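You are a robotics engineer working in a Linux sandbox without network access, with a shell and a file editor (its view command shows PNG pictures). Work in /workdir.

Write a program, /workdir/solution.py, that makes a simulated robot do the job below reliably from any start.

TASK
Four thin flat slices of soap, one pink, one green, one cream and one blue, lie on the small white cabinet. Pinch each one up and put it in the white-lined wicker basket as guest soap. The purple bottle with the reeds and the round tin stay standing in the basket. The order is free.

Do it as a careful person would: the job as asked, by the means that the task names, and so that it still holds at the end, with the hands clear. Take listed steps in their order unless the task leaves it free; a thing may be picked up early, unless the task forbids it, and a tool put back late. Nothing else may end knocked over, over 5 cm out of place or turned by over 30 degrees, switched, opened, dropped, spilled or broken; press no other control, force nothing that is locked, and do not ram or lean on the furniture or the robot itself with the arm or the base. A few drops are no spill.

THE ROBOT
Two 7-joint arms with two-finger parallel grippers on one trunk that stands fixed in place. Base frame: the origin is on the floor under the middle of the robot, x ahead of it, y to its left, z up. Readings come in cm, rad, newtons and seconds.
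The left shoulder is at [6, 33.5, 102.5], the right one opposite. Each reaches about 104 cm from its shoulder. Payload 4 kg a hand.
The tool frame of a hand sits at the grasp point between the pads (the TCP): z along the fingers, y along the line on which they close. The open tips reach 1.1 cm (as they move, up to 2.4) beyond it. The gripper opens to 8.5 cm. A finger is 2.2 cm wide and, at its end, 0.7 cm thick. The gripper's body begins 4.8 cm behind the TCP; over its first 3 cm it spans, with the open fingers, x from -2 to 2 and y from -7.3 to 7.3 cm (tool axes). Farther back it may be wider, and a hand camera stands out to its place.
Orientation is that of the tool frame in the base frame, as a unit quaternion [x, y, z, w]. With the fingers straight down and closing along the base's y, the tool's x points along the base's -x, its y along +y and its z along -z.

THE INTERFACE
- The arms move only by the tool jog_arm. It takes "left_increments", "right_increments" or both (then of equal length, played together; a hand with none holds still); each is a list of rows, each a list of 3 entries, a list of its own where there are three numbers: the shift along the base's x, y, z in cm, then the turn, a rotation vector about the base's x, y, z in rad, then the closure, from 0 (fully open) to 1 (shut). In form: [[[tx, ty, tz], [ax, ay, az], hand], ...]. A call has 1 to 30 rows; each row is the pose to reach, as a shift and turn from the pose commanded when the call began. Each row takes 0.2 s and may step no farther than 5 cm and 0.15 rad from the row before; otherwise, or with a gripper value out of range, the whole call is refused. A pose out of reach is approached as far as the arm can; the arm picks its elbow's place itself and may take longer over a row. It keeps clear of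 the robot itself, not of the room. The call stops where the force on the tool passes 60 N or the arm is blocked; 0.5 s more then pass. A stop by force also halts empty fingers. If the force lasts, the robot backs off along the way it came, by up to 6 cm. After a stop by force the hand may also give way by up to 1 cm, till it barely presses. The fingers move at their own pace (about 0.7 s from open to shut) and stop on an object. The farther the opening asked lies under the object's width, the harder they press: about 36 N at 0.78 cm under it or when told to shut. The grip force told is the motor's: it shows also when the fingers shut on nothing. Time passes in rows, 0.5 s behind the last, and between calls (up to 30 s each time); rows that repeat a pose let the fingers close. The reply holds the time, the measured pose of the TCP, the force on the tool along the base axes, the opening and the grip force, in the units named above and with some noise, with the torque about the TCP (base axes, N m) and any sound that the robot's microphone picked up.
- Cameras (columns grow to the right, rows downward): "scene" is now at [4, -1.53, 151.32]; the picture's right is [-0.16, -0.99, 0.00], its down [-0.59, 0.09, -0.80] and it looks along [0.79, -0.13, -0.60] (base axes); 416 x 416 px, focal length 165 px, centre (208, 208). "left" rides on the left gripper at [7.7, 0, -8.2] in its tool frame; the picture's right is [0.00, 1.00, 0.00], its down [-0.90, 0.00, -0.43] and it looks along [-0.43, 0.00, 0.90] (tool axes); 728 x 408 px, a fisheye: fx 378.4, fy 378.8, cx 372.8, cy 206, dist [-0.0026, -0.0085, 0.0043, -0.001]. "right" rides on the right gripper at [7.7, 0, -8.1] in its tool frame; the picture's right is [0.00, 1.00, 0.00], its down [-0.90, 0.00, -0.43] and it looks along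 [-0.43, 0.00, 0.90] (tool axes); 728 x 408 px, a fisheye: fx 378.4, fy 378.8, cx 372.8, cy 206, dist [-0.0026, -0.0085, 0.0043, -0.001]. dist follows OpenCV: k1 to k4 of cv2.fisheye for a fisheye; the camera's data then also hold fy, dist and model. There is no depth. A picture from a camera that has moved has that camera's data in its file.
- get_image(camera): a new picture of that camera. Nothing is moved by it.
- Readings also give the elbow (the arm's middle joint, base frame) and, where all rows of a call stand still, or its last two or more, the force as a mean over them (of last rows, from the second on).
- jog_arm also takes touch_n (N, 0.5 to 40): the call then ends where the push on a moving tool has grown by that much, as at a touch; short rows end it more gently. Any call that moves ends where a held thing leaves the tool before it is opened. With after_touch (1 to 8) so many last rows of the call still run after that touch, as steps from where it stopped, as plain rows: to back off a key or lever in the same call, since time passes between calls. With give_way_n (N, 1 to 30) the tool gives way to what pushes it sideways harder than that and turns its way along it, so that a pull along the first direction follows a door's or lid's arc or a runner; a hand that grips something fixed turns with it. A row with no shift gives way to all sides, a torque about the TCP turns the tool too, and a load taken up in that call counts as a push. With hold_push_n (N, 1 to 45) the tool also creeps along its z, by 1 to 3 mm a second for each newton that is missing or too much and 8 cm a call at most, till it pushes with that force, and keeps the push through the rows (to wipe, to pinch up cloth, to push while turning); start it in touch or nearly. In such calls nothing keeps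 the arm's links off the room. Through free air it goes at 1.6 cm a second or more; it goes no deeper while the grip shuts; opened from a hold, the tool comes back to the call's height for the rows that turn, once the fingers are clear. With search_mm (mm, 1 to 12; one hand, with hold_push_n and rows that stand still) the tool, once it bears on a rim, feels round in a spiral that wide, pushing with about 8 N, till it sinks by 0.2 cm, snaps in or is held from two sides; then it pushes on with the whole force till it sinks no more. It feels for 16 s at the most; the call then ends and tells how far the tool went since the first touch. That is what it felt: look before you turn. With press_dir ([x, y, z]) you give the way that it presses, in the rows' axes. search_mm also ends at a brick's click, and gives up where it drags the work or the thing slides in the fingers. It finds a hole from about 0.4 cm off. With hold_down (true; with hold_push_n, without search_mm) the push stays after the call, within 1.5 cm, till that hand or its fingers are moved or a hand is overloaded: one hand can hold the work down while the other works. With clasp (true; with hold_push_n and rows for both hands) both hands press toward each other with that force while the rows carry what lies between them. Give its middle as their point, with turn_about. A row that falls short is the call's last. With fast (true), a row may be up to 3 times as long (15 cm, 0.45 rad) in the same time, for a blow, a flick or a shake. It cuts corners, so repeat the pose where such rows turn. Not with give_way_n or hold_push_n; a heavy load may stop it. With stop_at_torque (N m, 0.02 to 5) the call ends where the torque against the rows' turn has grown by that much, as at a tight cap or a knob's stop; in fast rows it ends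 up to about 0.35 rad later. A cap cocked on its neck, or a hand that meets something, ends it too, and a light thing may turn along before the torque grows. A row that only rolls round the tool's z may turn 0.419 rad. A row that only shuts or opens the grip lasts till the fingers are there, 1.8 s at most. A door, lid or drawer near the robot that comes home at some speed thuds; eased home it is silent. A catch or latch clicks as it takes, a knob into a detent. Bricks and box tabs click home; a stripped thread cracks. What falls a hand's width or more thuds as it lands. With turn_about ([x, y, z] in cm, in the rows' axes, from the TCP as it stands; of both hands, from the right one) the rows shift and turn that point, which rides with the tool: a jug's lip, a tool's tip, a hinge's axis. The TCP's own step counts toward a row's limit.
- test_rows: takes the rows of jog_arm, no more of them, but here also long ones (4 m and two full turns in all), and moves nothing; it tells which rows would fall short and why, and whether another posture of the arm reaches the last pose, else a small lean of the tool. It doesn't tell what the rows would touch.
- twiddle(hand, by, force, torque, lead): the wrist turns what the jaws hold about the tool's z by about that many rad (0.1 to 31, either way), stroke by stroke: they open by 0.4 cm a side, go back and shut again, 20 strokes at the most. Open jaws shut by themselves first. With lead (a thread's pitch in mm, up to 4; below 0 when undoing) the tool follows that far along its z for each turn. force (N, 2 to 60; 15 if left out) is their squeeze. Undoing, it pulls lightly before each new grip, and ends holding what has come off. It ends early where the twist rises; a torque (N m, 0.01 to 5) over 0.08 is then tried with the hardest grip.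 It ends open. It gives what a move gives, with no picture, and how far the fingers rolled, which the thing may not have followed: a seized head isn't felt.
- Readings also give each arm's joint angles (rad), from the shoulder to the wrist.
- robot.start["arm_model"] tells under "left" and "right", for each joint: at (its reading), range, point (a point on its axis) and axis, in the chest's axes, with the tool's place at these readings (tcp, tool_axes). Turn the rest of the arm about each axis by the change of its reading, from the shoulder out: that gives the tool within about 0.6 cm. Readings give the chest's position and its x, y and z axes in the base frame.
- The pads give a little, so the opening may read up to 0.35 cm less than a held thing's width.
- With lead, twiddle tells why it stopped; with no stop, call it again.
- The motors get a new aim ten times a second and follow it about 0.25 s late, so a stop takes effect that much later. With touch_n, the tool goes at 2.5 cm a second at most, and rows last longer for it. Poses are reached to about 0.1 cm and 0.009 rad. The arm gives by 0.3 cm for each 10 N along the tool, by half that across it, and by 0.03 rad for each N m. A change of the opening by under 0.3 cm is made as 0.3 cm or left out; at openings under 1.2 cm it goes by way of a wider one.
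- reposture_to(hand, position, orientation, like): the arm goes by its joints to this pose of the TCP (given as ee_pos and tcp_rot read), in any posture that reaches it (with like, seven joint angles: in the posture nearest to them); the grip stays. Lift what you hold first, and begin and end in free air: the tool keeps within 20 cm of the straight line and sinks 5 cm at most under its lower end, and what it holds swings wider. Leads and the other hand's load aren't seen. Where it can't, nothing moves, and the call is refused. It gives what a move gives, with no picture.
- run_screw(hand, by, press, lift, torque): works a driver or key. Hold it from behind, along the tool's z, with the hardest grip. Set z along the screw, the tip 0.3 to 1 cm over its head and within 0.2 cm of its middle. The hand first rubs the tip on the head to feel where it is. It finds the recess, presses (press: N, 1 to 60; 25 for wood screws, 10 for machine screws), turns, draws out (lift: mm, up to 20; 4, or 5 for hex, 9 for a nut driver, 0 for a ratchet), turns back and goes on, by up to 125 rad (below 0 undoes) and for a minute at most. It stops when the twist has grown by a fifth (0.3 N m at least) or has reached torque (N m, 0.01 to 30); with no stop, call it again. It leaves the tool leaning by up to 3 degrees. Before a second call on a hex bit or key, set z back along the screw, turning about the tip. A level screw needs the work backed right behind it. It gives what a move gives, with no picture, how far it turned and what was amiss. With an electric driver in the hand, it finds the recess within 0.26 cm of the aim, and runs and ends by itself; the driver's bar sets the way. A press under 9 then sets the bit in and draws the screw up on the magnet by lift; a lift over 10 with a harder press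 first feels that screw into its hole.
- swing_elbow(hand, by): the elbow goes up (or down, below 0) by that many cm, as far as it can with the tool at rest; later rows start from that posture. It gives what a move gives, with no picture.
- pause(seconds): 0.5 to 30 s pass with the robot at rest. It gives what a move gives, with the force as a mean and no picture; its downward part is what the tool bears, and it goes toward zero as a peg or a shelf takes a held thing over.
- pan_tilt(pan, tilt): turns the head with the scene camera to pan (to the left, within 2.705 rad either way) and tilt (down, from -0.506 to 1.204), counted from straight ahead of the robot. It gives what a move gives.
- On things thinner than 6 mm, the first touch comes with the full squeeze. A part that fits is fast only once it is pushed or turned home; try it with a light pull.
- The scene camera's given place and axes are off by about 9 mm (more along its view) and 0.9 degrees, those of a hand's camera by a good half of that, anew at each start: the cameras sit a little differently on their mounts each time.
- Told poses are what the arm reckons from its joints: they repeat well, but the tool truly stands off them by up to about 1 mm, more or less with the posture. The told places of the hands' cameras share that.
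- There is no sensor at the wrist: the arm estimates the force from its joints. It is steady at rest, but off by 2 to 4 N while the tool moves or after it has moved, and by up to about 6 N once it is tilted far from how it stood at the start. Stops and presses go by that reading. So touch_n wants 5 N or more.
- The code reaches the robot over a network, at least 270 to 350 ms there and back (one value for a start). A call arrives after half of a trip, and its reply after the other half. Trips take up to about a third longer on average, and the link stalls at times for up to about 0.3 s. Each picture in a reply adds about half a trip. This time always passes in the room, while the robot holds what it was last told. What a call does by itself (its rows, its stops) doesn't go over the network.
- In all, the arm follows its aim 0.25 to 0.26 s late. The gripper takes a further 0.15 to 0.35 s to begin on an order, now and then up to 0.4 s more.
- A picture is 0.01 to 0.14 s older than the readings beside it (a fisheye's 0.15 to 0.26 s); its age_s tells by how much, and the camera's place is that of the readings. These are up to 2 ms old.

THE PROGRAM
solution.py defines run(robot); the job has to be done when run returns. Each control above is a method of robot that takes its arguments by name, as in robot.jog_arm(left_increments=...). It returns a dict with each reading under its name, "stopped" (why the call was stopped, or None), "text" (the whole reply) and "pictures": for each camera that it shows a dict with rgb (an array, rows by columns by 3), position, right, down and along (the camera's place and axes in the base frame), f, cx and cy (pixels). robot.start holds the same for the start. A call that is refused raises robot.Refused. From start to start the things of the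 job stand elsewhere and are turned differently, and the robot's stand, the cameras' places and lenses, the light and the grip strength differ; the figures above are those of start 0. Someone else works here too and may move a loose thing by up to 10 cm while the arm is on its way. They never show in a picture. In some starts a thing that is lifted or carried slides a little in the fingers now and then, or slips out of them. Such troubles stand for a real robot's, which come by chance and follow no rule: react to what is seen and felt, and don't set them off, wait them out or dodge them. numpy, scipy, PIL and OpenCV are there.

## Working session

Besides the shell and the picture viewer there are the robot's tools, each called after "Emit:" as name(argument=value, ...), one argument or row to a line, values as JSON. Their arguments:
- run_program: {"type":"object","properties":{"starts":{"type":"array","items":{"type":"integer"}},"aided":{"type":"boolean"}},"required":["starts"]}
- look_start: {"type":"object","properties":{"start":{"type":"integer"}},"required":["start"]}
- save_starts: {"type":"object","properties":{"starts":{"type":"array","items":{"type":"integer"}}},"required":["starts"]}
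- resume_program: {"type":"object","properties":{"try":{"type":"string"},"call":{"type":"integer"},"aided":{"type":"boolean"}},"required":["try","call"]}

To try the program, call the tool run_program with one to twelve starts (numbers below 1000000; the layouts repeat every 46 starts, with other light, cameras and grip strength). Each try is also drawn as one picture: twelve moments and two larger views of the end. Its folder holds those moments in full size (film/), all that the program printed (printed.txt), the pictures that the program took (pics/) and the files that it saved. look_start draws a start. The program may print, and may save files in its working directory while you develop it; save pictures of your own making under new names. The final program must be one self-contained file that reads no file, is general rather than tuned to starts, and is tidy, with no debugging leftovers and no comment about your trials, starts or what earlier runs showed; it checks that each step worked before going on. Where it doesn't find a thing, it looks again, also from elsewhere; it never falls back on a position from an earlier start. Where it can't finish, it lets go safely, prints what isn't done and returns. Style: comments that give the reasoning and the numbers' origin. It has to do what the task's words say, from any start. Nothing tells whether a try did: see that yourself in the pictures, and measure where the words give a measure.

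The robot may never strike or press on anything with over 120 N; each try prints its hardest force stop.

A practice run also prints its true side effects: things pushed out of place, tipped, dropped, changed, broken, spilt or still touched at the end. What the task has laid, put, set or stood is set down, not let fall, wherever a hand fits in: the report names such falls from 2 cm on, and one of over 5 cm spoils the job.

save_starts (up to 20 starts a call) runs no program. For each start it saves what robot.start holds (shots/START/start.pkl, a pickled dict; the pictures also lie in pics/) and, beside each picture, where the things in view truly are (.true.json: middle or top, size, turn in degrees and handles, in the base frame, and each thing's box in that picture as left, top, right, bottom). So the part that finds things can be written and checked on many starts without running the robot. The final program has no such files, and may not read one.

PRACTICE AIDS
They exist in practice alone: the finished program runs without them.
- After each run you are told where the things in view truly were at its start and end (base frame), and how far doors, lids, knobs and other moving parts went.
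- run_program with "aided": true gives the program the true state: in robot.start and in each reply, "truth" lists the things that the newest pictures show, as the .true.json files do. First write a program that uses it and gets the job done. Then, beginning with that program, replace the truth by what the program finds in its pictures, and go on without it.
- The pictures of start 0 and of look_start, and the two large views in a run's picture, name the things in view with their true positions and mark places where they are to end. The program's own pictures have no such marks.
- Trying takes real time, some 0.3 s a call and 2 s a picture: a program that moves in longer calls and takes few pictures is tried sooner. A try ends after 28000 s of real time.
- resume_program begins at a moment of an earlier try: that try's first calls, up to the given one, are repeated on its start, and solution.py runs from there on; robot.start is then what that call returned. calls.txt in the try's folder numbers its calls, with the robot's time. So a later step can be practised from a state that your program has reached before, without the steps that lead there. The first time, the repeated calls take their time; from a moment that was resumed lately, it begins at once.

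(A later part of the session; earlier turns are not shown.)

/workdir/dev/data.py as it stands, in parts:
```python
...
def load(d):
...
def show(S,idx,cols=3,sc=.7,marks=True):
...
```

```bash
cd /workdir/dev && cat src/60_job.py
```

```text
# --------------------------------------------------------------------------- the job
# A "station" is a place for a hand camera, then places that it should show; in the basket's frame.

FRONT = {"left": [(-28, 16, 112), (0, -20, 79), (0, 14, 79)],
         "right": [(-28, -24, 112), (0, -20, 79), (0, 14, 79)]}
OVER_TOP = [[(-15, -17, 103), (0, -20, 79), (0, -2, 82)],
            [(-3, -16, 110), (0, -20, 79), (0, 0, 82)],
            [(-15, 15, 103), (0, 14, 79), (0, -2, 82)],
            [(-2, 13, 110), (0, 14, 79), (0, -4, 82)]]
OVER_BASKET = [[(-3, 4, 112), (0, 10, 84), (0, -10, 84)],
               [(0, 6.5, 104), (4, 4, 80), (-4, 4, 80)],
               [(-4, -5, 110), (-4, -5, 80), (4, -5, 80)]]
ROUND_BASKET = [[(-22, 0, 102), (-12, -8, 79), (-12, 8, 79)],
                [(4, -18, 104), (10, -10, 79), (4, -20, 79)],
                [(4, 17, 104), (10, 9, 79), (4, 14, 79)]]

BASKET_MATCH = 0.8   # the basket gives over 1.1, wood or cloth about half of that
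PART_MATCH = 0.3     # the top, the bottle and the tin show half of their outline or more
CLEAR_MATCH = 0.6    # a slice in full view gives up to 0.8
SLICE_MATCH = 0.36   # other things give up to 0.25 ...
CREAM_MATCH = 0.5    # ... but up to 0.45 for cream, which has hardly a hue of its own
RELAY_COST = 2.0     # what a plan must gain to be worth a second pinch
HOPELESS = 12.0      # a plan that costs more has the hand in something, or out of reach
TRIES = 6            # failed steps after which a slice is left alone


class Job:
    def __init__(self, robot):
        self.robot, self.room = robot, Room()
        self.arms = [Arm(robot, name) for name in ("left", "right")]
        self.active = self.arms[0]
        self.mounts = {}            # arm: the error of its camera's mount
        self.failures = Counter()   # by colour, and by (colour, arm, quarter) of a pinch
        self.relays = Counter()     # how often each slice was handed over
        self.missing = set()        # slices that no station shows

    # ----- looking

    def other(self, arm):
        return self.arms[arm is self.arms[0]]

    def outside(self):
        """The slices that are neither in the basket nor in a hand."""
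        held = [arm.load.colour for arm in self.arms if arm.load]
        return [colour for colour in COLOURS if not (self.room.in_basket(colour) or colour in held)]

    def park(self, arm):
        if arm.rest is not None and length(arm.pose[:3] - arm.rest[:3]) > 3:
            poses = np.repeat(arm.rest[None], 13, 0)
            poses[:, 5] = arm.pose[5] + np.linspace(-1.5, 1.5, 13)
            costs = 10 * arm.strain(poses, self.room) + abs(poses[:, 5] - arm.pose[5])
            arm.move(*plan_path(arm, self.room, poses[costs.argmin()]))

    def go(self, arm, pose):
        """One arm works at a time; the other waits at its side of the cabinet."""
        self.park(self.other(arm))
        self.active = arm
        if length((pose - arm.pose) * POSE_SCALE) > 0.4:
            arm.move(*plan_path(arm, self.room, pose))

    def look(self, arm):
        picture = self.robot.get_image(camera=arm.name)["pictures"][arm.name]
        view = View({**picture, "camera": arm.name}, arm.gap)
        view.mount(self.mounts.get(arm, np.zeros(6)))
        return view

    def look_from(self, station, arms=None):
        eye, *targets = put(station, self.room.basket)
        plans = {arm: plan_view(arm, self.room, eye, np.array(targets))
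                 for arm in arms or self.arms}
        arm = min(plans, key=lambda arm: plans[arm][1] + 0.05 * length(arm.shoulder - eye)
                  + 0.5 * (arm is not self.active))
        self.go(arm, plans[arm][0])
        return self.look(arm)

    def locate(self):
        """Find the basket roughly from where the hands are, and settle where they will wait."""
        pictures = self.robot.start["pictures"]
        views = [View(pictures["scene"])] + [View(pictures[arm.name], arm.gap) for arm in self.arms]
        spot, match = find_basket(views)
        ahead = np.arctan2(*sum(arm.pose for arm in self.arms)[1::-1])
        for pan in (0.0, 0.5, -0.5):
            if match > BASKET_MATCH:
                break
            # The hands may hide it from the head, and their own cameras look too far down.
            for arm in self.arms:
                left = np.array([-np.sin(ahead), np.cos(ahead)])
                arm.move(arm.pose + np.r_[4 * arm.side * left, 2, -0.15 * left, 0])
            self.robot.pan_tilt(pan=float(ahead + pan), tilt=0.75)
            scene = View(self.robot.get_image(camera="scene")["pictures"]["scene"])
            spot, match = find_basket([scene] + [self.look(arm) for arm in self.arms])
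        if match <= BASKET_MATCH:
            raise Trouble("the basket is not to be seen")
        self.room.basket = spot
        # 41 cm from its shoulder an arm is at ease. The left one stays short of the clothes.
        for arm, aim in zip(self.arms, put([(-20, 30, 0), (-20, -48, 0)], spot)):
            out = unit((aim - arm.shoulder) * (1, 1, 0))
            arm.rest = np.r_[arm.shoulder + 41 * out + 6 * UP, 0, 0, 0]
            self.other(arm).keep_off = polyline([arm.rest[:3], *arm.posture(arm.rest)[:2]], 10)

    def calibrate(self, views):
        """Find how the cameras sit on the hands, from views with open fingers; correct those."""
        for arm in self.arms:
            own = [view for view in views if view.picture["camera"] == arm.name]
            self.mounts[arm] = find_mount([self.robot.start["pictures"][arm.name],
                                           *(view.picture for view in own)])
            for view in own:
                view.mount(self.mounts[arm])

    def survey(self, attempt):
        """Measure the basket, the top, the bottle and the tin, then find the slices.
        Each new attempt looks from somewhat other places."""
        room = self.room
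        aside = np.outer((1, 0, 0), (-2, 3 * (-1) ** attempt, -2)) * min(attempt, 3)
        views = [self.look_from(FRONT[arm.name] + aside, [arm]) for arm in self.arms]
        spot, match = find_basket(views)   # only from the front does much of the wicker show
        if match < BASKET_MATCH:
            raise Trouble("the hands' cameras do not show the basket")
        room.move_basket(spot)
        views += [self.look_from(station + aside) for station in OVER_TOP + OVER_BASKET[:1]]
        if not self.mounts:
            self.calibrate(views)
        room.move_basket(fit_basket(views, spot))
        (top, a), (bottle, b) = find_top(views, room.basket), find_bottle(views, room.basket)
        tin, c = find_tin(views[2:], room.basket, bottle)
        if min(a, b, c) < PART_MATCH:
            raise Trouble("the top, the bottle or the tin does not show clearly")
        room.top, room.bottle, room.tin, room.surveyed = top, bottle, tin, True
        self.note(views, self.outside())

    def note(self, views, colours, inside=False, near=None):
        """Enter those slices in the room that the pictures show, and tell which they are."""
        room, seen = self.room, {}
        upset = [colour for colour in colours if self.failures[colour]]
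        for size, sought in ((SLICE, colours), (ON_EDGE, upset)):
            found = find_slices(views, room, sought, size, inside, near) if sought else {}
            for colour, (spot, match) in found.items():
                least = CREAM_MATCH if colour == "cream" and near is None else SLICE_MATCH
                if match <= seen.get(colour, least):
                    continue
                seen[colour] = match
                # A poor view does not overrule a sound spot that it roughly confirms.
                if (match > CLEAR_MATCH or colour in upset or colour not in room.slices
                        or length((spot - room.slices[colour])[:2]) > 2):
                    room.slices[colour], room.sizes[colour] = spot, size
        return seen

    def search(self, colour):
        """Look for a slice from one station after another, the nearest to the hand first."""
        room, views, place = self.room, [], self.active.pose[:2]
        stations = sorted(OVER_TOP + OVER_BASKET, key=lambda station: length(
            put(station, room.basket)[:2, :2].mean(0) - place))
        for station in stations + ROUND_BASKET:
            views.append(self.look_from(station))
            if (colour in self.note(views[-3:], {colour, *self.outside()})
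                    or self.note(views[-3:], [colour], inside=True)):
                return True
        return False

    def check_basket(self, arm):
        """Make sure that the tin, and with it the basket, is still where it was measured.
        The fingers may hide too much of it, so in doubt look again from higher up."""
        if tin_in_place(self.look(arm), self.room):
            return
        if not tin_in_place(self.look_from(OVER_BASKET[0], [arm]), self.room):
            self.room.surveyed = False
            raise Trouble("the basket or the tin is not where it was")

    # ----- handling

    def laying_costs(self):
        """What it would cost each arm to lay the next slice in the basket."""
        load = Load(None, SLICE[1], SLICE_POINTS + (tip_reach(SLICE[1]) - SLICE[2] / 2) * UP)
        return {arm: SetDown(arm, self.room, load).cost for arm in self.arms}

    def choose(self, colours):
        """The easiest pinch. Slices that are hemmed in get room as the others go."""
        laying = self.laying_costs()
        pinches = [Pinch(arm, self.room, colour, self.room.slices[colour], [quarter])
                   for arm in self.arms for colour in colours for quarter in range(4)]
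        return min(pinches, key=lambda pinch: (
            pinch.cost + min(laying[pinch.arm], min(laying.values()) + RELAY_COST)
            + 0.5 * self.failures[pinch.colour, pinch.arm, pinch.quarter]))

    def aim(self, pinch):
        """Hover over the slice and look again, since anything may have moved meanwhile.
        Gives the corrected pinch."""
        room, arm, colour = self.room, pinch.arm, pinch.colour
        for _ in range(3):
            arm.opening = pinch.opening
            self.go(arm, pinch.hover)
            view = self.look(arm)
            del room.slices[colour]
            if not self.note([view], [colour], near=pinch.spot):
                if self.failures[colour] < 2:
                    raise Trouble(f"the {colour} slice does not show where it was")
                # Glare hides it from here, while the searches keep showing it: the grip will tell.
                room.slices[colour] = pinch.spot
            spot = room.slices[colour]
            spot[2] = pinch.spot[2] + wrap(spot[2] - pinch.spot[2], np.pi)
            old, pinch = pinch, Pinch(arm, room, colour, spot, [pinch.quarter])
            if pinch.cost > old.cost + 2:
                break
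            if length((spot - old.spot)[:3] * (1, 1, 3)) < 1.0 and pinch.width == old.width:
                return pinch
        raise Trouble(f"the {colour} slice lies otherwise than thought")

    def take(self, pinch):
        room, arm, colour = self.room, pinch.arm, pinch.colour
        self.go(arm, pinch.hover)
        if abs(arm.gap - pinch.opening) > 0.3:
            arm.grip(pinch.opening)
        try:
            if arm.feel(pinch.pose, 0.5) > 0.5:
                del room.slices[colour]
                raise Trouble(f"a finger came down on something by the {colour} slice")
            # The tips swing forward as they close; rise by that, and by the arm's give.
            rise = tip_reach(pinch.width) - tip_reach(pinch.opening) + 0.1
            arm.move(shifted(arm.pose, rise * UP))
            arm.grip(pinch.width - 0.8)   # 0.8 cm under the width gives the full force
            if abs(arm.gap - pinch.width) > 0.45:
                arm.grip(pinch.opening)
                del room.slices[colour]
                raise Trouble(f"the fingers did not close squarely on the {colour} slice")
            # The pads have centred the slice between them and turned it parallel to them.
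            axes = axes_of(arm.pose)
            yaw = np.arctan2(-axes[0, 1], axes[1, 1]) + pinch.quarter * np.pi / 2
            points = put(CUBE_POINTS * pinch.size, (0, 0, yaw)) + pinch.middle
            points = (points - arm.pose[:3]) @ axes
            arm.load = Load(colour, pinch.width, points - points.mean(0) * (0, 1, 0))
            del room.slices[colour]
        finally:
            arm.withdraw(shifted(arm.pose, 0.5 * UP), pinch.hover)

    def lay(self, arm, down):
        """Set the load down by feel, and open the fingers only once it bears on something."""
        colour = arm.load.colour
        try:
            pile = down.spot[3] - (FLOOR_Z if down.inside else TOP_Z)
            early = arm.feel(down.pose, 0.8 + pile)
            arm.check_load()
            if early > 1.5:   # more than a slide in the fingers or one more slice would explain
                raise Trouble(f"the {colour} slice met something on its way down")
            arm.move(shifted(arm.pose, 0.08 * UP))
            arm.load = None
            arm.grip(down.opening)
        finally:
            arm.withdraw(down.hover)

    def lay_on_top(self, arm, taker):
        room, colour = self.room, arm.load.colour
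        down = plan_relay(arm, taker, room)
        self.go(arm, down.hover)
        self.note([self.look(arm)], self.outside())
        if room.off_slices(np.r_[down.spot[:2], TOP_Z]) < 2.8:
            raise Trouble("another slice lies where this one was to go")
        self.lay(arm, down)
        room.slices[colour] = down.spot

    def deliver(self, arm):
        """Lay the load in the basket, or on the top if it gets in much better after a new pinch."""
        room, colour = self.room, arm.load.colour
        down, laying = SetDown(arm, room, arm.load), self.laying_costs()
        best = min(laying, key=laying.get)
        if (down.cost > min(laying[best] + RELAY_COST * (1 + self.relays[colour]), HOPELESS)
                or self.failures[colour] >= TRIES):
            self.lay_on_top(arm, best)
            self.failures[colour] += self.relays[colour]
            self.relays[colour] += 1
            return
        self.go(arm, down.hover)
        self.check_basket(arm)
        self.go(arm, down.hover)
        self.lay(arm, down)
        if not self.search(colour):
            print(f"The {colour} slice was let go in the basket, but does not show clearly there.")
            room.slices[colour] = down.spot

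    def top_is_clear(self):
        return not self.note([self.look_from(station) for station in OVER_TOP[::-2]], COLOURS)

    def work(self):
        """Do whatever step the state of things calls for, till none is left."""
        room = self.room
        self.locate()
        while self.failures[None] < TRIES:
            holder = next((arm for arm in self.arms if arm.load), None)
            todo = [colour for colour in COLOURS if not room.in_basket(colour)
                    and colour not in self.missing and self.failures[colour] < TRIES]
            lost = [colour for colour in todo if colour not in room.slices]
            blame = [None]
            try:
                if not room.surveyed:
                    self.survey(self.failures[None])
                elif holder:
                    blame = [holder.load.colour if holder.load.colour in todo else None]
                    self.deliver(holder)
                elif lost:
                    blame = lost[:1]
                    if not self.search(lost[0]):
                        self.missing.add(lost[0])
                elif todo:
                    pinch = self.choose(todo)
                    blame = [pinch.colour, (pinch.colour, pinch.arm, pinch.quarter)]
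                    if pinch.cost > HOPELESS:
                        raise Trouble(f"no hand gets at the {pinch.colour} slice")
                    self.take(self.aim(pinch))
                elif not all(map(room.in_basket, COLOURS)) or self.top_is_clear():
                    return
                else:
                    raise Trouble("a slice still lies on the top")
            except (Trouble, self.robot.Refused) as trouble:
                print(f"Trouble: {trouble}.")
                self.failures.update(blame)

    def finish(self):
        """Put down what is still held, take the hands away and tell what is not done."""
        # For laying a slice on the open top, the last survey that succeeded is good enough.
        self.room.surveyed = self.room.top is not None
        for arm in (self.active, self.other(self.active)):
            for _ in range(2):
                try:
                    if arm.load:
                        self.lay_on_top(arm, arm)
                    self.park(arm)
                    break
                except (Trouble, self.robot.Refused) as trouble:
                    print(f"Trouble in clearing the {arm.name} hand: {trouble}.")
        left = [colour for colour in COLOURS if not self.room.in_basket(colour)]
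        print(f"Not in the basket: {', '.join(left)}." if left else "All four are in the basket.")


def run(robot):
    job = Job(robot)
    try:
        job.work()
    except (Trouble, robot.Refused) as trouble:
        print(f"Cannot go on: {trouble}.")
    finally:
        job.finish()
```

```bash
cd /workdir/dev && cat src/50_find.py src/40_view.py
```

```text
# --------------------------------------------------------------------------- finding things

def rounded(half, corner, z):
    """48 points round a level rectangle with round corners, and their outward normals."""
    square = polyline([(1, -1), (1, 1), (-1, 1), (-1, -1), (1, -1)], 2 / 12 + 1e-9)[:-1] * half
    core = np.clip(square, corner - np.array(half), np.array(half) - corner)
    normals = unit(square - core)
    return np.c_[core + corner * normals, np.full(48, z)], np.c_[normals, np.zeros(48)]


def wicker_match(view, spots):
    """How well a picture shows a brown band with white above and below it at basket spots."""
    pixels = []
    for half, height in (((7.8, 9.3), 1.3), ((8.0, 9.5), 3.4),      # wicker
                         ((8.9, 10.4), 7.0), ((8.6, 10.1), -0.3)):  # lining, cabinet
        points, normals = rounded(half, 1.5, TOP_Z + height)
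        placed = put(points[::2], spots)
        pixels.append(view.pixels(placed))
    facing = over((unit(view.eye - placed) * put(normals[::2], spots * (0, 0, 1))).sum(-1))
    low, high, lining, cabinet = (view.colour(row) for row in pixels)
    # Wicker is about 0.6 darker and 0.6 yellower than white; the wooden floor only 0.2 yellower.
    darker = lining[..., 0] - (low + high)[..., 0] / 2
    yellower = (low + high)[..., 2] / 2 - np.maximum(lining[..., 2], cabinet[..., 2])
    brown = np.clip(np.minimum(yellower, 2 * darker), 0, 0.5) - abs(lining - cabinet)[..., 2] / 2
    return (np.prod([view.shows(row) for row in pixels], 0) * facing * (brown - 0.05)).sum(-1)


def best_places(cost, candidates, wide, count, **effort):
    """Refine the best few candidates that lie apart: a list of (values, cost), best first."""
    costs = np.concatenate([cost(candidates[i:i + 500]) for i in range(0, len(candidates), 500)])
    found = []
    for _ in range(count):
        best = candidates[costs.argmin()]
        costs[length(candidates[:, :2] - best[:2]) < 1.5 * wide[0]] = np.inf
        found.append(evolve(cost, best - wide, best + wide, best[None], **effort))
    return sorted(found, key=lambda pair: pair[1])


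def find_basket(views):
    """The basket's spot to about a centimetre, searched for all over the reach; and the match."""
    spots = grid(np.arange(0, 110, 2.0), np.arange(-110, 110, 3.0), np.linspace(-0.6, 0.6, 5))
    spots = spots[abs(length(spots[:, :2]) - 80) < 35]
    spots[:, 2] += np.arctan2(spots[:, 1], spots[:, 0])   # its long side faces the robot, roughly
    spot, cost = best_places(lambda spots: -sum(over(wicker_match(view, spots)) for view in views),
                             spots, (3, 4, 0.25), 4, draws=500, rounds=12)[0]
    return spot, -cost


def basket_cover(view, basket):
    """Mask of the picture that the basket covers."""
    return view.mask(put(np.vstack([rounded((7.8, 9.3), 1.5, TOP_Z)[0],
                                    rounded((8.9, 10.4), 2.5, RIM_Z - 0.3)[0]]), basket))


def basket_hollow(view, basket):
    """Mask of the picture that shows the basket's inside."""
    return view.mask(put(rounded((8.2, 9.7), 2.0, RIM_Z - 0.2)[0], basket))


def rim_match(views, spots):
    """How well the pictures show the outline of the basket's rolled rim at nearby spots."""
    middle, outward = rounded((8.45, 10.15), 2.25, RIM_Z - 0.55)
    along, match, seen = np.cross(UP, outward), 0.0, 4.0
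    for view in views:
        grazed = unit(np.cross(along, np.r_[local(view.eye, spots[0]), view.eye[2]] - middle))
        grazed *= 0.55 * np.sign((grazed * (UP + 0.15 * outward)).sum(1, keepdims=True))
        outline = np.stack([middle + grazed, middle + grazed + 0.05 * along], 1)
        pairs = view.pixels(put_edges(outline, spots))
        visible = view.shows(pairs[:, :, 0])
        match, seen = match + (visible * length(view.edge(pairs))).sum(1), seen + visible.sum(1)
    return match / seen


def fit_basket(views, spot):
    """The basket's spot to about 2 mm, from its rim and its wicker together."""
    wide = np.array([1.0, 1.0, 0.1])
    return evolve(lambda spots: -rim_match(views, spots)
                  - sum(wicker_match(view, spots) for view in views) / len(views),
                  spot - wide, spot + wide, spot[None], draws=500, rounds=8)[0]


def find_top(views, basket):
    """The spot of the cabinet's top, which is lighter than all around it; and the match."""
    outline = edges(2.0, SQUARE * (*TOP_HALF, 0) + TOP_Z * UP)
    masks = [view.uncovered * (1 - basket_cover(view, basket)) for view in views]

    def cost(spots, blur):
        total = 0.0
        for view, mask in zip(views, masks):
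            pairs = view.pixels(put_edges(outline, spots))
            lighter = np.tanh(view.across(pairs, blur)[..., 0] / -0.1)
            total -= (view.read(mask, pairs[:, :, 0]) * lighter).mean(1) / len(views)
        return total

    shifts = grid(np.arange(-4, 4.1, 0.8), np.arange(-12, 12.1, 0.8), np.arange(-0.5, 0.51, 0.04))
    spots = put(shifts, basket) + (0, 0, basket[2])
    spot, _ = best_places(lambda spots: cost(spots, 3.0), spots, (1, 1, 0.05), 3,
                          draws=100, rounds=4)[0]
    wide = np.array([0.5, 0.5, 0.03])
    spot, best = evolve(lambda spots: cost(spots, 1.5), spot - wide, spot + wide,
                        draws=100, rounds=5)
    return spot, -best


def find_bottle(views, basket):
    """The purple bottle's spot in the basket, from the hue step at its sides; and the match."""
    heights = FLOOR_Z + np.array([1.0, 2.5, 4.0, 5.5, 8.0, 9.0, 10.3])
    radii = np.array([2.1, 2.1, 2.1, 2.1, 1.2, 1.2, 1.55])[:, None]

    def cost(places):
        axis, total = put(heights[:, None] * UP, np.c_[places, 0 * places[:, 0]]), 0.0
        for view in views:
            sideways = unit(np.cross(UP, view.eye - axis))
            for side in (-1, 1):
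                inner, outer = (view.pixels(axis + side * (radii + by) * sideways)
                                for by in (-0.3, 0.3))
                # Against white the bottle is 0.07 redder and 0.14 less yellow.
                purple = (view.colour(inner, 2.5) - view.colour(outer, 2.5)) @ (0, 1, -0.5)
                total -= (view.shows(inner) * np.clip(purple / 0.14, -1, 1)).mean(1)
        return total / (2 * len(views))

    places = put(grid(np.arange(-6, 6.1, 0.5), np.arange(-7.5, 7.6, 0.5), (0,)), basket)[:, :2]
    place, best = best_places(cost, places, np.array([0.5, 0.5]), 1, draws=50, rounds=3)[0]
    return np.r_[place, 0.0], -best


def tin_match(views, masks, spots, blur):
    """How well the pictures show the two round edges of the tin at spots."""
    turn = np.linspace(0, 2 * np.pi, 20, endpoint=False)[:, None] + (0, 0.01)
    outward = np.tile(np.stack([np.cos(turn), 0 * turn, np.sin(turn)], -1), (2, 1, 1))
    face = np.repeat([(0, -1, 0), (0, 1, 0)], 20, 0)
    rims = put_edges(4.2 * outward + 1.35 * face[:, None] + TIN_Z * UP, spots)
    normals = put(np.vstack([outward[:, 0], face]), spots * (0, 0, 1)).reshape(len(spots), 2, -1, 3)
    match = seen = 0.0
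    for view, mask in zip(views, masks):
        pairs = view.pixels(rims)
        facing = (normals * (view.eye - rims[:, None, :, 0])).sum(-1).max(1) > 0
        visible = facing * view.read(mask, pairs[:, :, 0])
        match += (visible * length(view.edge(pairs, blur))).sum(1)
        seen += visible.sum(1) + 3
    return match / seen


def find_tin(views, basket, bottle):
    """The spot of the tin, searched for all over the basket's floor; and the match."""
    masks = [view.uncovered * basket_hollow(view, basket) for view in views]
    spots = put(grid(np.arange(-6.3, 6.4, 0.7), np.arange(-7.7, 7.8, 0.7),
                     np.arange(-0.5, 0.5, 0.05) * np.pi), basket) + (0, 0, basket[2])
    corners = put(grid((-4, 0, 4), (-1, 1), (0,)), spots)
    spots = spots[(off_rectangle(corners, basket, BASKET_INSIDE).max(1) < 0)
                  & (length(corners[..., :2] - bottle[:2]).min(1) > BOTTLE_RADIUS)]
    wide = np.array([0.7, 0.7, 0.15])
    rough = best_places(lambda spots: -tin_match(views, masks, spots, 2.5), spots, wide, 3,
                        draws=50, rounds=3)
    spot, best = min((evolve(lambda spots: -tin_match(views, masks, spots, 1.2), spot - wide / 2,
                             spot + wide / 2, spot[None], draws=100, rounds=4)
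                      for spot, _ in rough), key=lambda found: found[1])
    return spot, -best


def tin_in_place(view, room):
    """Whether a picture shows half of the tin's outline within 4 mm of its spot, and no
    clearly better fit farther off."""
    masks = [view.uncovered * basket_hollow(view, room.basket)]
    near, far = (-evolve(lambda spots: -tin_match([view], masks, spots, 1.2),
                         room.tin - wide, room.tin + wide, draws=draws, rounds=4)[1]
                 for wide, draws in (((0.4, 0.4, 0.05), 150), ((2, 2, 0.1), 1500)))
    return near > max(0.5, far - 0.05)


class Ground:
    """Where a view shows the top, or the floor inside the basket, and that white's colour."""

    def __init__(self, view, room, inside):
        self.view = view
        self.mask = view.uncovered * (basket_hollow(view, room.basket) if inside
                                      else 1 - basket_cover(view, room.basket))
        turn = np.linspace(0, 2 * np.pi, 24)
        ring = np.c_[np.cos(turn), np.sin(turn), 0 * turn]
        tin = [TIN_RADIUS * ring[:, [0, 2, 1]] + (0, y, TIN_Z) for y in (-TIN_HALF, TIN_HALF)]
        bottle = [BOTTLE_RADIUS * ring + z * UP for z in (FLOOR_Z, REEDS_Z)]
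        # The flower is cream itself, so it is left out with a wide margin.
        flower = [(FLOWER_RADIUS + 1.5) * ring + (FLOWER_Z + z * FLOWER_HALF) * UP for z in (-1, 1)]
        for solid, spot in ((tin, room.tin), (bottle, room.bottle), (flower, room.bottle)):
            self.mask *= 1 - view.mask(put(np.vstack(solid), spot))
        share = grid(np.linspace(-0.95, 0.95, 20), np.linspace(-0.95, 0.95, 38), (1,))
        pixels = view.pixels(put(share * (*BASKET_INSIDE, FLOOR_Z), room.basket) if inside
                             else put(share * (*TOP_HALF, TOP_Z), room.top))
        samples = view.colour(pixels)[self.shows(pixels) > 0.5]
        self.white = np.median(samples, 0) if len(samples) else np.zeros(3)

    def shows(self, pixels):
        return self.view.read(self.mask, pixels)

    def hues(self, pixels):
        """0 to 1 for each of COLOURS. Even in glare, pink is 0.07 redder than the white, green
        0.12 less red, and blue 0.07 less red and 0.09 less yellow. Cream is none of these; it
        is only 0.03 yellower and a little lighter, so plain white still counts by half."""
        light, red, yellow = np.moveaxis(self.view.colour(pixels, 2.4) - self.white, -1, 0)
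        pink, green = red - 0.6 * abs(yellow), np.minimum(yellow, 0) - red
        blue = np.minimum(-0.7 * yellow, -1.5 * red)
        cream = np.min([0.065 - np.max([pink, green, blue, -yellow], 0), 0.35 - yellow,
                        0.032 + 0.6 * over(yellow + 0.2 * np.clip(light, -0.1, 0.05))], 0)
        return np.clip((np.stack([pink, green, cream, blue], -1) - 0.015) / 0.035, 0, 1)


def slice_match(grounds, room, spots, size, tolerance):
    """How well pictures show a slice of each colour at spots (n, 4): (n, 4) values, 0 to 1.
    That is the share of its outline that is an edge, times the share of its face in that hue."""
    core = size / 2 - 0.3   # the edges are rounded by 0.3 cm
    line = edges(0.8, SQUARE * core)
    sides = unit(line[:, 1] - line[:, 0]) @ unit(np.diff(SQUARE, axis=0)).T > 0.5
    lift = spots[:, 3, None, None] * UP
    line = put_edges(line + size[2] / 2 * UP, spots[:, :3]) + lift[:, None]
    across = ((-0.7, 0.7), (1.0,)) if size[1] > size[2] else ((0,), (1.0, 2.0))
    face = put(grid((-1.3, 0, 1.3), *across), spots[:, :3]) + lift
    matches = []
    for ground in grounds:
        view = ground.view
        grazed = unit(np.cross(view.eye - line[:, :, 0], line[:, :, 1] - line[:, :, 0]))
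        bulge = 0.3 * grazed + np.sign(grazed[..., 2:]) * core[2] * UP
        pairs, pixels = view.pixels(line + bulge[:, :, None]), view.pixels(face)
        blur = tolerance * view.picture["f"] / length(view.eye - face.mean((0, 1)))
        visible = ground.shows(pairs[:, :, 0])
        steps = visible[..., None] * view.edge(pairs, 0.6 * max(2, round(blur / 0.6)), 0.05)
        # Along a side the steps of a true edge add up, while grain cancels out. A corner of
        # the cabinet has such sides too, but not all round, so the weakest side counts half.
        edge = length(sides.T @ steps)
        weakest = ((edge + 0.2) / (visible @ sides + 0.5)).min(1)
        outline = np.sqrt(weakest * edge.sum(1) / (visible.sum(1) + 3))
        # Soap is plain: a pattern, which has edges everywhere, is no slice.
        grain = abs(view.colour(pixels, 1.2) - view.colour(pixels, 2.4))[..., 0]
        visible = ground.shows(pixels)
        weight = visible * np.clip(2 - grain / 0.04, 0, 1) / (visible.sum(1, keepdims=True) + 0.5)
        matches.append(outline[:, None] * (weight[..., None] * ground.hues(pixels)).sum(1))
    possible = ((abs(off_rectangle(face, room.basket, BASKET_HALF) + 0.25).min(1) > 0.4)
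                & (np.minimum(room.off_tin(face), room.off_bottle(face)).min(1) > -0.5)
                & (off_rectangle(spots, room.top, TOP_HALF) < 0))
    # Glare or a thing in the way may spoil most pictures, so the best two decide.
    best = np.sort(matches, 0)[-2:]
    return possible[:, None] * np.maximum(best.mean(0), 0.85 * best[-1])


def find_slices(views, room, colours, size, inside, near):
    """The best spot of a slice of a size, and its match, for each colour: on the top or
    inside the basket, and all over it or within 2 cm of a place."""
    grounds = [Ground(view, room, inside) for view in views]
    half, middle = (BASKET_INSIDE, room.basket) if inside else (TOP_HALF, room.top)
    if near is not None:
        half, middle = (2, 2), near[:3]
    spots = put(grid(*(np.arange(-size, size + 0.1, 0.5) for size in half),
                     np.arange(10) * np.pi / 10), middle)
    spots = spots[(off_rectangle(spots, room.basket, BASKET_INSIDE) < 0) == inside]

    def match(spots, tolerance):
        return slice_match(grounds, room, room.settle(spots, but=colours), size, tolerance)

    rough = np.vstack([match(spots[i:i + 800], 0.2) for i in range(0, len(spots), 800)])
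    found, wide = {}, np.array([0.5, 0.5, 0.3])
    for colour in colours:
        column, fits = COLOURS.index(colour), []
        for _ in range(4):
            seed = spots[rough[:, column].argmax()]
            alike = abs(wrap(spots[:, 2] - seed[2], np.pi)) < 0.5
            rough[alike & (length(spots[:, :2] - seed[:2]) < 1), column] = -1
            for tolerance, reach in ((0.2, wide), (0.08, wide / 2)):
                seed, cost = evolve(lambda spots: -match(spots, tolerance)[:, column],
                                    seed - reach, seed + reach, seed[None], draws=120, rounds=3)
            fits.append((seed, cost))
        spot, cost = min(fits, key=lambda fit: fit[1])
        found[colour] = room.settle(spot[None], but=colours)[0], -cost
    return found


# --------------------------------------------------------------------------- pictures

def edges(spacing, *lines):
    """Pairs of near points (m, 2, 3) along polylines: a place on an edge and its direction."""
    pairs = []
    for line in lines:
        points = polyline(line, spacing)
        middles = (points[1:] + points[:-1]) / 2
        pairs.append(np.stack([middles, middles + 0.05 * unit(np.diff(points, axis=0))], 1))
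    return np.vstack(pairs)


def put_edges(pairs, spots):
    points = put(pairs.reshape(-1, 3), spots)
    return points.reshape(points.shape[:-2] + pairs.shape)


class View:
    """A picture with its camera. Colours are logarithmic (lightness, redness, yellowness),
    so that their differences hardly depend on the exposure or on the colour cast."""

    def __init__(self, picture, gap=None):
        self.picture, self.gap = picture, gap
        self.mount(np.zeros(6))
        red, green, blue = np.moveaxis(np.log(picture["rgb"].astype(np.float32) + 12), -1, 0)
        self.colours = np.dstack([(red + green + blue) / 3, red - green, (red + green) / 2 - blue])
        self.blurred = {}

    def mount(self, error):
        """Correct the told camera by its mount's error: a shift and a turn in its own axes."""
        told = np.stack([self.picture[key] for key in ("right", "down", "along")], 1)
        turn = Rotation.from_rotvec(error[3:]).as_matrix()
        self.eye, self.axes = self.picture["position"] + told @ error[:3], told @ turn
        self.uncovered = np.ones(self.picture["rgb"].shape[:2], np.float32)
        if self.gap is not None:
            hand = hand_points(round(float(np.clip(self.gap, 0.1, OPEN)), 1))
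            tip = hand[:, 2].max()
            for side, front, back in ((-1, 0, 3.8), (1, 0, 3.8), (-1, 3.5, 7), (1, 3.5, 7)):
                part = hand[(side * hand[:, 1] > 0) & (abs(2 * (tip - hand[:, 2]) - front - back)
                                                       <= back - front + 0.01)]
                pixels = self.lens(((part - CAMERA_AT) @ CAMERA_AXES - error[:3]) @ turn)
                cv2.fillConvexPoly(self.uncovered, cv2.convexHull(pixels.astype(np.int32)), 0)
        self.uncovered = cv2.erode(self.uncovered, np.ones((9, 9)), borderValue=0)

    def lens(self, rays):
        """Pixels of directions given in the camera's axes."""
        picture = self.picture
        if "dist" in picture:
            sideways = np.hypot(rays[..., 0], rays[..., 1]) + 1e-9
            angle = np.minimum(np.arctan2(sideways, rays[..., 2]), 1.5)
            scale = angle * np.polyval([*picture["dist"][::-1], 1], angle ** 2) / sideways
        else:
            scale = 1 / np.maximum(rays[..., 2], 1e-3)
        focal = (picture["f"], picture.get("fy", picture["f"]))
        return rays[..., :2] * scale[..., None] * focal + (picture["cx"] - 0.5, picture["cy"] - 0.5)

    def pixels(self, points):
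        return self.lens((points - self.eye) @ self.axes)

    def mask(self, points):
        """1 where a convex solid through the points lies in the picture, else 0."""
        hull = cv2.convexHull(np.round(self.pixels(points)).astype(np.int32))
        return cv2.fillConvexPoly(np.zeros_like(self.uncovered), hull, 1)

    @staticmethod
    def read(image, pixels):
        rows = np.clip(pixels, -99, 9999).reshape(-1, pixels.shape[-2], 2).astype(np.float32)
        values = cv2.remap(image, rows, None, cv2.INTER_LINEAR, borderMode=cv2.BORDER_REPLICATE)
        return values.reshape(pixels.shape[:-1] + image.shape[2:])

    def shows(self, pixels):
        """1 in the picture, 0 outside it and behind the hand's own fingers."""
        return self.read(self.uncovered, pixels)

    def colour(self, pixels, blur=1.0):
        if blur not in self.blurred:
            self.blurred[blur] = cv2.GaussianBlur(self.colours, (0, 0), blur)
        return self.read(self.blurred[blur], pixels)

    def across(self, pairs, blur=1.0):
        """The step in colour across edges given as pairs of pixels (..., m, 2, 2)."""
        normal = 1.2 * blur * unit(pairs[..., 1, :] - pairs[..., 0, :])[..., ::-1] * (1, -1)
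        return (self.colour(pairs[..., 0, :] + normal, blur)
                - self.colour(pairs[..., 0, :] - normal, blur))

    def edge(self, pairs, blur=1.2, step=0.08):
        """The step in colour across edges, with a length of 0 to 1 for how sharp it is. Smooth
        shading, whose step grows with the blur, gives 0. The length saturates, so that one harsh
        edge cannot outweigh many faint ones."""
        fine, coarse = (self.across(pairs, size) * (1, 2, 2) for size in (blur, 2 * blur))
        return unit(fine) * np.tanh(over(2 * length(fine) - length(coarse)) / step)[..., None]


def find_mount(pictures):
    """The error of a hand camera's mount, from the outline of its own open fingers."""
    # Only the fingers are dark in all pictures, so keep the lightest value of each pixel.
    view = View({**pictures[0], "rgb": np.max([picture["rgb"] for picture in pictures], 0)})
    turn = np.radians(np.arange(5, 76, 14))
    finger = edges(0.2, [(1.09, 4.91, 0.3), (1.09, 4.91, 0.85)],      # the pad's outer side,
                   [(1.09, 4.8, 0.92), (1.09, 4.35, 0.92)],           # its rounded end,
                   [(0.9, 4.25, 1.2), (-0.7, 4.25, 1.2)],
                   [(-1.04, 4.25, 0.6), (-1.04, 4.25, -2.2)],         # its far side,
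                   [(0.75, 5.56, -2.4), (0.75, 5.56, -1.2)],          # the finger's back
                   np.c_[np.full(6, 1.19), 5.03 + 0.58 * np.cos(turn), 0.58 * np.sin(turn) - 3.22])
    reverse = np.stack([finger[:, 0], 2 * finger[:, 0] - finger[:, 1]], 1)
    rays = (np.vstack([reverse, finger * (1, -1, 1)]).reshape(-1, 3) - CAMERA_AT) @ CAMERA_AXES
    usual = np.array([0.3, 0.3, 0.55, 0.0055, 0.0055, 0.0055])   # the stated spread of the mounts

    def cost(errors, blur):
        seen = (rays - errors[:, None, :3]) @ Rotation.from_rotvec(errors[:, 3:]).as_matrix()
        pairs = view.lens(seen).reshape(len(errors), -1, 2, 2)
        darker = np.tanh(view.across(pairs, blur)[..., 0] / 0.6).mean(1)
        return 0.002 * ((errors / usual) ** 2).sum(1) - darker

    error = np.zeros(6)
    for blur, wide in ((4.0, (3.5, 3.5, 3.5, 0, 0, 0)), (2.0, (0.8, 0.8, 0.8, 2, 2, 2)),
                       (1.0, (0.4, 0.4, 0.3, 2, 2, 2))):
        error, _ = evolve(lambda errors: cost(errors, blur), error - usual * wide,
                          error + usual * wide, error[None], draws=1500, rounds=30)
    return error
```

```bash
cd /workdir/dev && cat data.py hook.py t12.py; grep -v "^$" ../runs/021_start9225/log.txt | cut -c1-200 | head -70
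```

```text
import pickle,os,glob,numpy as np,cv2
from lib import *
np.set_printoptions(precision=2,suppress=True,linewidth=190)
def sp(T,k): o=T[k]; return np.array([*o['centre'][:2],np.radians(o['yaw'])])
def load(d):
    d=d if d.startswith('/') else '/workdir/runs/'+d
    S=pickle.load(open(d+'/shots.pkl','rb'))
    for s in S: s['v']=View(s['pic'],s['gap'])
    f=d+'/mount.pkl'
    if not os.path.exists(f):
        pickle.dump({c:find_mount([s['v'] for s in S if s['cam']==c and s['gap']>8.3][:4]) for c in('left','right')},open(f,'wb'))
    M=pickle.load(open(f,'rb'))
    for s in S: s['v'].mount(M[s['cam']])
    return S
def rectv(v,spot,z,hx,hy,sc=20,img=None):
    U,V=np.meshgrid(np.arange(hy,-hy,-1/sc),np.arange(hx,-hx,-1/sc))
    P=put(np.stack([V,U,0*U+z],-1).reshape(-1,3),spot[:3]).reshape(U.shape+(3,))
    return View.read(v.picture['rgb'] if img is None else img,v.pixels(P))
def tile(ims,cols,f='/workdir/pics/m.png',sc=1):
    h=max(i.shape[0] for i in ims); w=max(i.shape[1] for i in ims)
    W=np.zeros((h*((len(ims)+cols-1)//cols),w*cols,3),np.uint8)
    for k,i in enumerate(ims): W[h*(k//cols):h*(k//cols)+i.shape[0],w*(k%cols):w*(k%cols)+i.shape[1]]=i
    if sc!=1: W=cv2.resize(W,None,fx=sc,fy=sc,interpolation=cv2.INTER_AREA)
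    cv2.imwrite(f,W[...,::-1])
def dots(im,px,col=(255,0,0),r=1):
    for p in px.reshape(-1,2): cv2.circle(im,(int(round(p[0]*16)),int(round(p[1]*16))),r*12,col,-1,cv2.LINE_AA,4)
    return im
def room_of(S,d=None):
    V=[s['v'] for s in S if s["tag"] in("far","survey")][:7]; r=Room()
    f=f'/workdir/runs/{d}/room.pkl'
    if d and os.path.exists(f): r.__dict__.update(pickle.load(open(f,'rb'))); return r,V
    r.basket=fit_basket(V,find_basket(V[:2])[0]); r.top=find_top(V,r.basket)[0]; r.bottle=find_bottle(V,r.basket)[0]; r.tin=find_tin(V,r.basket,r.bottle)[0]
    if d: pickle.dump(r.__dict__,open(f,'wb'))
    return r,V
def err(spot,T,c): e=spot[:3]-sp(T,c); return '%.2f/%.2f'%(length(e[:2]),abs(wrap(e[2],np.pi)))
def rm(s):
    r=Room(); r.__dict__.update(s['room']); return r
def tinring(spot):
    t=np.linspace(0,6.28,30); return put(np.vstack([np.c_[4.2*np.cos(t),0*t+y,TIN_Z+4.2*np.sin(t)] for y in(-1.35,1.35)]),spot)
def show(S,idx,cols=3,sc=.7,marks=True):
    ims=[]
    for i in idx:
        s=S[i]; v=s['v']; im=v.picture['rgb'].copy(); r=rm(s)
        if marks and r.tin is not None:
            dots(im,v.pixels(tinring(r.tin)),(0,255,0),2); dots(im,v.pixels(put(rounded((8.45,10.15),2.25,RIM_Z)[0],r.basket)),(255,0,0),2)
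        cv2.putText(im,f"{i} {s['tag']}",(5,20),0,.7,(255,0,0),2); ims.append(im)
    tile(ims,cols,sc=sc)


# ------------------------------------------------------------------ dev logging (not in the final file)
import pickle, time, traceback, builtins
np.set_printoptions(precision=2,suppress=True,linewidth=220)
LOG=open('log.txt','w'); JL=open('jog.txt','w'); SH=[]; T={}; ST=dict(t=0,tag='',held=None)
def log(*a): builtins.print('%6.1f'%ST['t'],*a,file=LOG,flush=True)
def print(*a): builtins.print('%d'%ST['t'],*a); log('PRINT',*a)
def tsp(k): o=T[k]; return np.array([*o['centre'][:2],np.radians(o['yaw'])])
def terr(spot,k):
    if k not in T: return ''
    e=spot[:3]-tsp(k); return 'err %.2f/%.2f'%(length(e[:2]),abs(wrap(e[2],np.pi)))+(' dz %.1f tilt %s'%(spot[3]+.5-T[k]['centre'][2],T[k].get('tilt')) if len(spot)>3 else '')
def tnote(r):
    if 'truth' not in r: return
    from itertools import combinations
    old=dict(T); so=[o for o in r['truth'] if o['name']=='soap end']
    if so and (len(so)==4 or all(c in T for c in COLOURS)):
        cs=COLOURS if len(so)==4 else min(combinations(COLOURS,len(so)),key=lambda cs:sum(min(3-(c==ST['held']),length(np.array(T[c]['centre'])-o['centre'])) for c,o in zip(cs,so)))
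        T.update(zip(cs,so))
    for o in r['truth']:
        k={'wicker basket':'basket','patterned tin':'tin','reed diffuser bottle':'bottle'}.get(o['name'])
        if k and 'centre' in o: T[k]=o
    for k in old:
        if k!=ST['held'] and length(np.array(old[k]['centre'])-T[k]['centre'])>.25: log('   MOVED',k,old[k]['centre'],old[k]['yaw'],'->',T[k]['centre'],T[k]['yaw'],T[k].get('tilt'))
class Spy:
    def __init__(s,r): s.r=r; s.start=r.start; s.Refused=r.Refused; tnote(r.start)
    def __getattr__(s,n):
        def f(**k):
            r=getattr(s.r,n)(**k); ST['t']=r.get('time_s',ST['t'])
            if n=='get_image': tnote(r)
            if n=='test_rows' and 'every row' not in r['text']: log('   TEST',r['text'][:300])
            if r.get('stopped') and 'touch_n' not in k: log('   STOP',r['stopped'])
            if 'sound' in r: log('   SOUND',r['sound'])
            extra=[x for x in r if x not in s.start and x not in('stopped','text','pictures')]
            if extra and n=='jog_arm': builtins.print('extra',{x:r[x] for x in extra},file=JL)
            return r
        return f
def wrapm(cls,name,after=None,before=None):
    f=getattr(cls,name)
    def g(*a,**k):
        if before: before(*a,**k)
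        r=f(*a,**k)
        if after: after(r,*a,**k)
        return r
    setattr(cls,name,g)
def wrapf(name,after):
    f=globals()[name]
    def g(*a,**k): r=f(*a,**k); after(r,*a,**k); return r
    globals()[name]=g
def _j(r,s,poses,**k):
    m=s.pose-poses[-1]; builtins.print(s.name,len(poses),'t',s.reply['time_s'],'to',poses[-1],'miss %.2f %.3f'%(length(m[:3]),length(m[3:])),np.array(s.reading('joint angles')),'model %.2f %.2f'%(s.elbow_angle(poses[-1]),s.posture(poses[-1])[2]),'gap',s.gap,s.reading('contact_force'),k or '',r or '',file=JL,flush=True)
wrapm(Arm,'jog',_j)
wrapm(Arm,'feel',lambda r,s,g,b: log('   feel %.2f'%r,s.reading('contact_force'),'gap',s.gap,(s.reply['stopped'] or 'NO TOUCH')[:60]))
wrapm(Arm,'grip',lambda r,s,o: log('   grip %.1f ->'%o,s.gap,s.reading('gripper_force')))
def _l(v,s,a):
    SH.append(dict(cam=a.name,tag=ST['tag'],t=ST['t'],pic=dict(v.picture),gap=a.gap,pose=a.pose,truth=dict(T),room=pickle.loads(pickle.dumps(s.room.__dict__))))
    if a.load and a.load.colour in T: log('   inhand',(np.array(T[a.load.colour]['centre'])-a.pose[:3])@axes_of(a.pose)-a.load.points.mean(0),'tilt',T[a.load.colour]['tilt'],'gap',a.gap)
wrapm(Job,'look',_l)
def tag(t,*a): ST['tag']=t; log(t,*a)
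wrapm(Job,'survey',lambda r,s,n: log('   basket',s.room.basket,terr(s.room.basket,'basket'),'mounts',*s.mounts.values()),lambda s,n: tag('survey'))
wrapm(Job,'search',None,lambda s,c: tag('search '+c))
wrapm(Job,'top_is_clear',None,lambda s: tag('final'))
def _a(s,p): ST['held']=None; tag('hover '+p.colour,p.arm.name,'q',p.quarter,'cost %.2f'%p.cost,p.spot,np.degrees(p.pose[3:]).round())
wrapm(Job,'aim',None,_a)
def _t(s,p): ST['held']=p.colour; log('take cost %.2f'%p.cost,np.degrees(p.pose[3:]).round())
wrapm(Job,'take',None,_t)
wrapm(Job,'deliver',None,lambda s,a: tag('over '+a.load.colour))
wrapm(Job,'laying_costs',lambda r,s: log('   laying',np.array(list(r.values()))))
wrapm(Job,'lay',None,lambda s,a,d: log('lay',a.name,'inside' if d.inside else 'RELAY','cost %.2f'%d.cost,np.array(local(d.spot,s.room.basket)),d.spot,np.degrees(d.pose[3:]).round()))
wrapf('find_slices',lambda r,v,room,c,size,inside,near: log('   #%d'%(len(SH)-1),'EDGE' if size[2]>2 else 'in' if inside else 'near' if near is not None else 'top',*['%s %.2f %s %s |'%(k,m,sp[:3] if m>.33 else '',terr(sp,k) if m>.33 else '') for k,(sp,m) in r.items()]))
for _n,_k in (('find_basket','basket'),('find_top','top'),('find_bottle','bottle'),('find_tin','tin')):
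    wrapf(_n,lambda r,*a,_k=_k: log('   '+_k,r[0],'%.2f'%r[1],terr(r[0],_k)))
wrapf('plan_view',lambda r,a,*x: builtins.print('view',a.name,r[0],'%.1f'%r[1],file=JL))
wrapm(Job,'finish',lambda r,s: pickle.dump({a.name:m for a,m in s.mounts.items()},open('mount.pkl','wb')))
def _tp(r,view,room):
    masks, wide = [view.uncovered * basket_hollow(view, room.basket)], np.array([0.4, 0.4, 0.05])
    log('   tin_in_place',r,'%.2f'%-evolve(lambda spots: -tin_match([view], masks, spots, 1.2), room.tin - wide, room.tin + wide, draws=150, rounds=3)[1])
wrapf('tin_in_place',_tp)
_run=run
def run(robot):
    try: _run(Spy(robot))
    except Exception: log(traceback.format_exc()); raise
    finally:
        pickle.dump(SH,open('shots.pkl','wb'))
        for k in T: log('END',k,T[k]['centre'],T[k]['yaw'],T[k].get('tilt'))
from data import *
for d,col in(('018_start29','cream'),('018_start33','blue'),('018_start60','blue'),('018_start60','cream'),('018_start32','pink'),('018_start30','blue')):
    S=load(d); I=[k for k,s in enumerate(S) if s['tag']=='search '+col][:6]; print(d,col)
    for n,k in enumerate(I):
        r=rm(S[k]); r.sizes=dict.fromkeys(COLOURS,SLICE); V=[S[i]['v'] for i in I[max(0,n-2):n+1]]; out=[]
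        for ins in(False,True):
            for size in(SLICE,ON_EDGE):
                spot,m=find_slices(V,r,[col],size,ins,None)[col]; out.append('%.2f %-10s'%(m,err(spot,S[k]['truth'],col) if m>.33 else ''))
        print('  ',k,*out)
   0.0    basket [57.43 63.61  0.85] 2.04 
   0.0 survey
  19.8    basket [57.37 64.04  0.84] 2.15 
  58.7    top [59.58 58.77  0.79] 0.59 
  58.7    bottle [63.29 63.94  0.  ] 0.50 
  58.7    tin [55.96 64.21  0.59] 0.72 
  58.7    #6 top pink 0.78 [69.17 53.67  2.64]  | green 0.74 [76.32 54.03 -0.39]  | cream 0.65 [62.04 44.56  1.91]  | blue 0.81 [47.19 70.78  2.36]  |
  58.7    basket [57.65 63.81  0.84]  mounts [ 0.38  0.24  0.6  -0.    0.    0.  ] [ 0.33 -0.31  1.05 -0.   -0.   -0.01]
  58.7    laying [  0.33 408.74]
  58.7 hover cream left q 0 cost 0.00 [62.04 44.56  1.91 78.2 ] [  0.   0. 109.]
  75.3    #7 near cream 0.34 [62.08 44.34  1.98]  |
  75.3 PRINT Trouble: the cream slice does not show where it was.
  75.3 search cream
  80.4    #8 top pink 0.71 [69.01 53.59  2.62]  | blue 0.02   | green 0.74 [76.31 53.97  2.69]  | cream 0.41 [43.4  68.31  2.43]  |
  80.4    #8 EDGE cream 0.40 [43.62 66.9   2.34]  |
  80.4    #8 in cream 0.41 [49.41 66.42  2.19]  |
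  80.4    #8 EDGE cream 0.47 [50.26 64.81  2.44]  |
  90.3    #9 top pink 0.74 [69.05 53.6   2.63]  | blue 0.01   | green 0.76 [76.28 53.98  2.68]  | cream 0.35 [43.4  68.31  2.43]  |
  90.3    #9 EDGE cream 0.35 [38.78 65.24  1.32]  |
  90.3    #9 in cream 0.35 [49.41 66.42  2.19]  |
  90.3    #9 EDGE cream 0.39 [50.23 64.77  2.45]  |
  97.6    #10 top pink 0.74 [69.05 53.6   2.63]  | blue 0.01   | green 0.76 [76.28 53.98  2.68]  | cream 0.35 [43.4  68.31  2.43]  |
  97.6    #10 EDGE cream 0.33 [46.48 57.5   2.49]  |
  97.6    #10 in cream 0.35 [49.41 66.42  2.19]  |
  97.6    #10 EDGE cream 0.40 [50.25 64.8   2.45]  |
 105.8    #11 top pink 0.68 [69.15 53.63  2.65]  | blue 0.39 [47.23 70.64  2.39]  | green 0.65 [76.33 53.98  2.67]  | cream 0.35 [39.77 64.24  0.05]  |
 105.8    #11 EDGE cream 0.35 [50.22 53.78  2.24]  |
 105.8    #11 in cream 0.27   |
 105.8    #11 EDGE cream 0.49 [50.94 69.91  0.77]  |
 113.4    #12 top pink 0.31   | blue 0.42 [47.35 70.69  2.35]  | green 0.00   | cream 0.31   |
 113.4    #12 EDGE cream 0.32   |
 113.4    #12 in cream 0.29   |
 113.4    #12 EDGE cream 0.49 [50.92 69.94  0.77]  |
 126.2    #13 top pink 0.31   | blue 0.68 [47.14 70.78  2.37]  | green 0.03   | cream 0.31   |
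 126.2    #13 EDGE cream 0.37 [48.55 55.62  0.77]  |
 126.2    #13 in cream 0.30   |
 126.2    #13 EDGE cream 0.49 [50.92 69.94  0.77]  |
 135.4    #14 top pink 0.04   | blue 0.80 [47.16 70.8   2.35]  | green 0.03   | cream 0.34 [46.2  57.96  0.53]  |
 135.4    #14 EDGE cream 0.37 [48.55 55.62  0.77]  |
 135.4    #14 in cream 0.29   |
 135.4    #14 EDGE cream 0.40 [54.51 57.55  2.49]  |
 142.2    #15 top pink 0.27   | blue 0.80 [47.16 70.8   2.35]  | green 0.03   | cream 0.31   |
 142.2    #15 EDGE cream 0.37 [57.35 46.66  2.19]  |
 142.2    #15 in cream 0.30   |
 142.2    #15 EDGE cream 0.29   |
 149.3    #16 top pink 0.40 [69.09 53.76  2.67]  | blue 0.69 [47.17 70.86  2.34]  | green 0.65 [76.43 54.02  2.72]  | cream 0.34 [46.13 58.08  0.87]  |
 149.3    #16 EDGE cream 0.37 [57.35 46.66  2.19]  |
 149.3    #16 in cream 0.27   |
 149.3    #16 EDGE cream 0.30   |
 156.9    #17 top pink 0.40 [69.09 53.76  2.67]  | blue 0.68 [47.35 70.84  2.35]  | green 0.65 [76.43 54.02  2.72]  | cream 0.25   |
 156.9    #17 EDGE cream 0.38 [41.2  62.79  2.35]  |
 156.9    #17 in cream 0.32   |
 156.9    #17 EDGE cream 0.28   |
 156.9    laying [  0.33 408.74]
 156.9 hover pink left q 0 cost 0.00 [69.15 53.63  2.65 78.2 ] [  0.   0. 152.]
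 172.4    #18 near pink 0.75 [69.14 53.66  2.66]  |
 172.4 take cost 0.00 [  0.   0. 152.]
 180.9    feel -0.07 [1.4, 0.6, 6.4] gap 3.8 NO TOUCH
 185.0    grip 1.8 -> 2.6 30.3
 187.7 over pink
 187.7    laying [  0.6  408.74]
 196.2    tin_in_place True 0.72
 196.2 lay left inside cost 0.64 [3.94 5.13] [56.48 70.16  2.25 78.7 ] [ 13. -21. 128.]
 208.3    feel -0.30 [-2.0, -0.9, 2.6] gap 2.6 stopped in row 18 (left hand): the force on the tool changed
 209.7    grip 1.8 -> 2.6 30.3
 213.6    grip 3.2 -> 3.17 0.0
 217.3 search pink
 220.5    #20 top pink 0.01   | blue 0.48 [47.17 70.7   2.39]  | green 0.00   | cream 0.37 [48.42 55.58  2.28]  |
 220.5    #20 EDGE cream 0.44 [48.49 56.18  0.82]  |
 220.5    #20 in pink 0.80 [56.8  70.26  2.27]  |
```

```bash
cd /workdir/dev && cat > t20.py <<'E'
from data import *
S=load('021_start9225')
show(S,[2,3,7,8,9,16],cols=2,sc=1,marks=False)
E
cat build.sh; ./build.sh hook.py; python3 t20.py
```

```text
#!/bin/bash
cd /workdir/dev; cat src/*.py > lib.py; cat lib.py "$@" > /workdir/solution.py; python3 -m py_compile /workdir/solution.py; rm -rf /workdir/__pycache__
```

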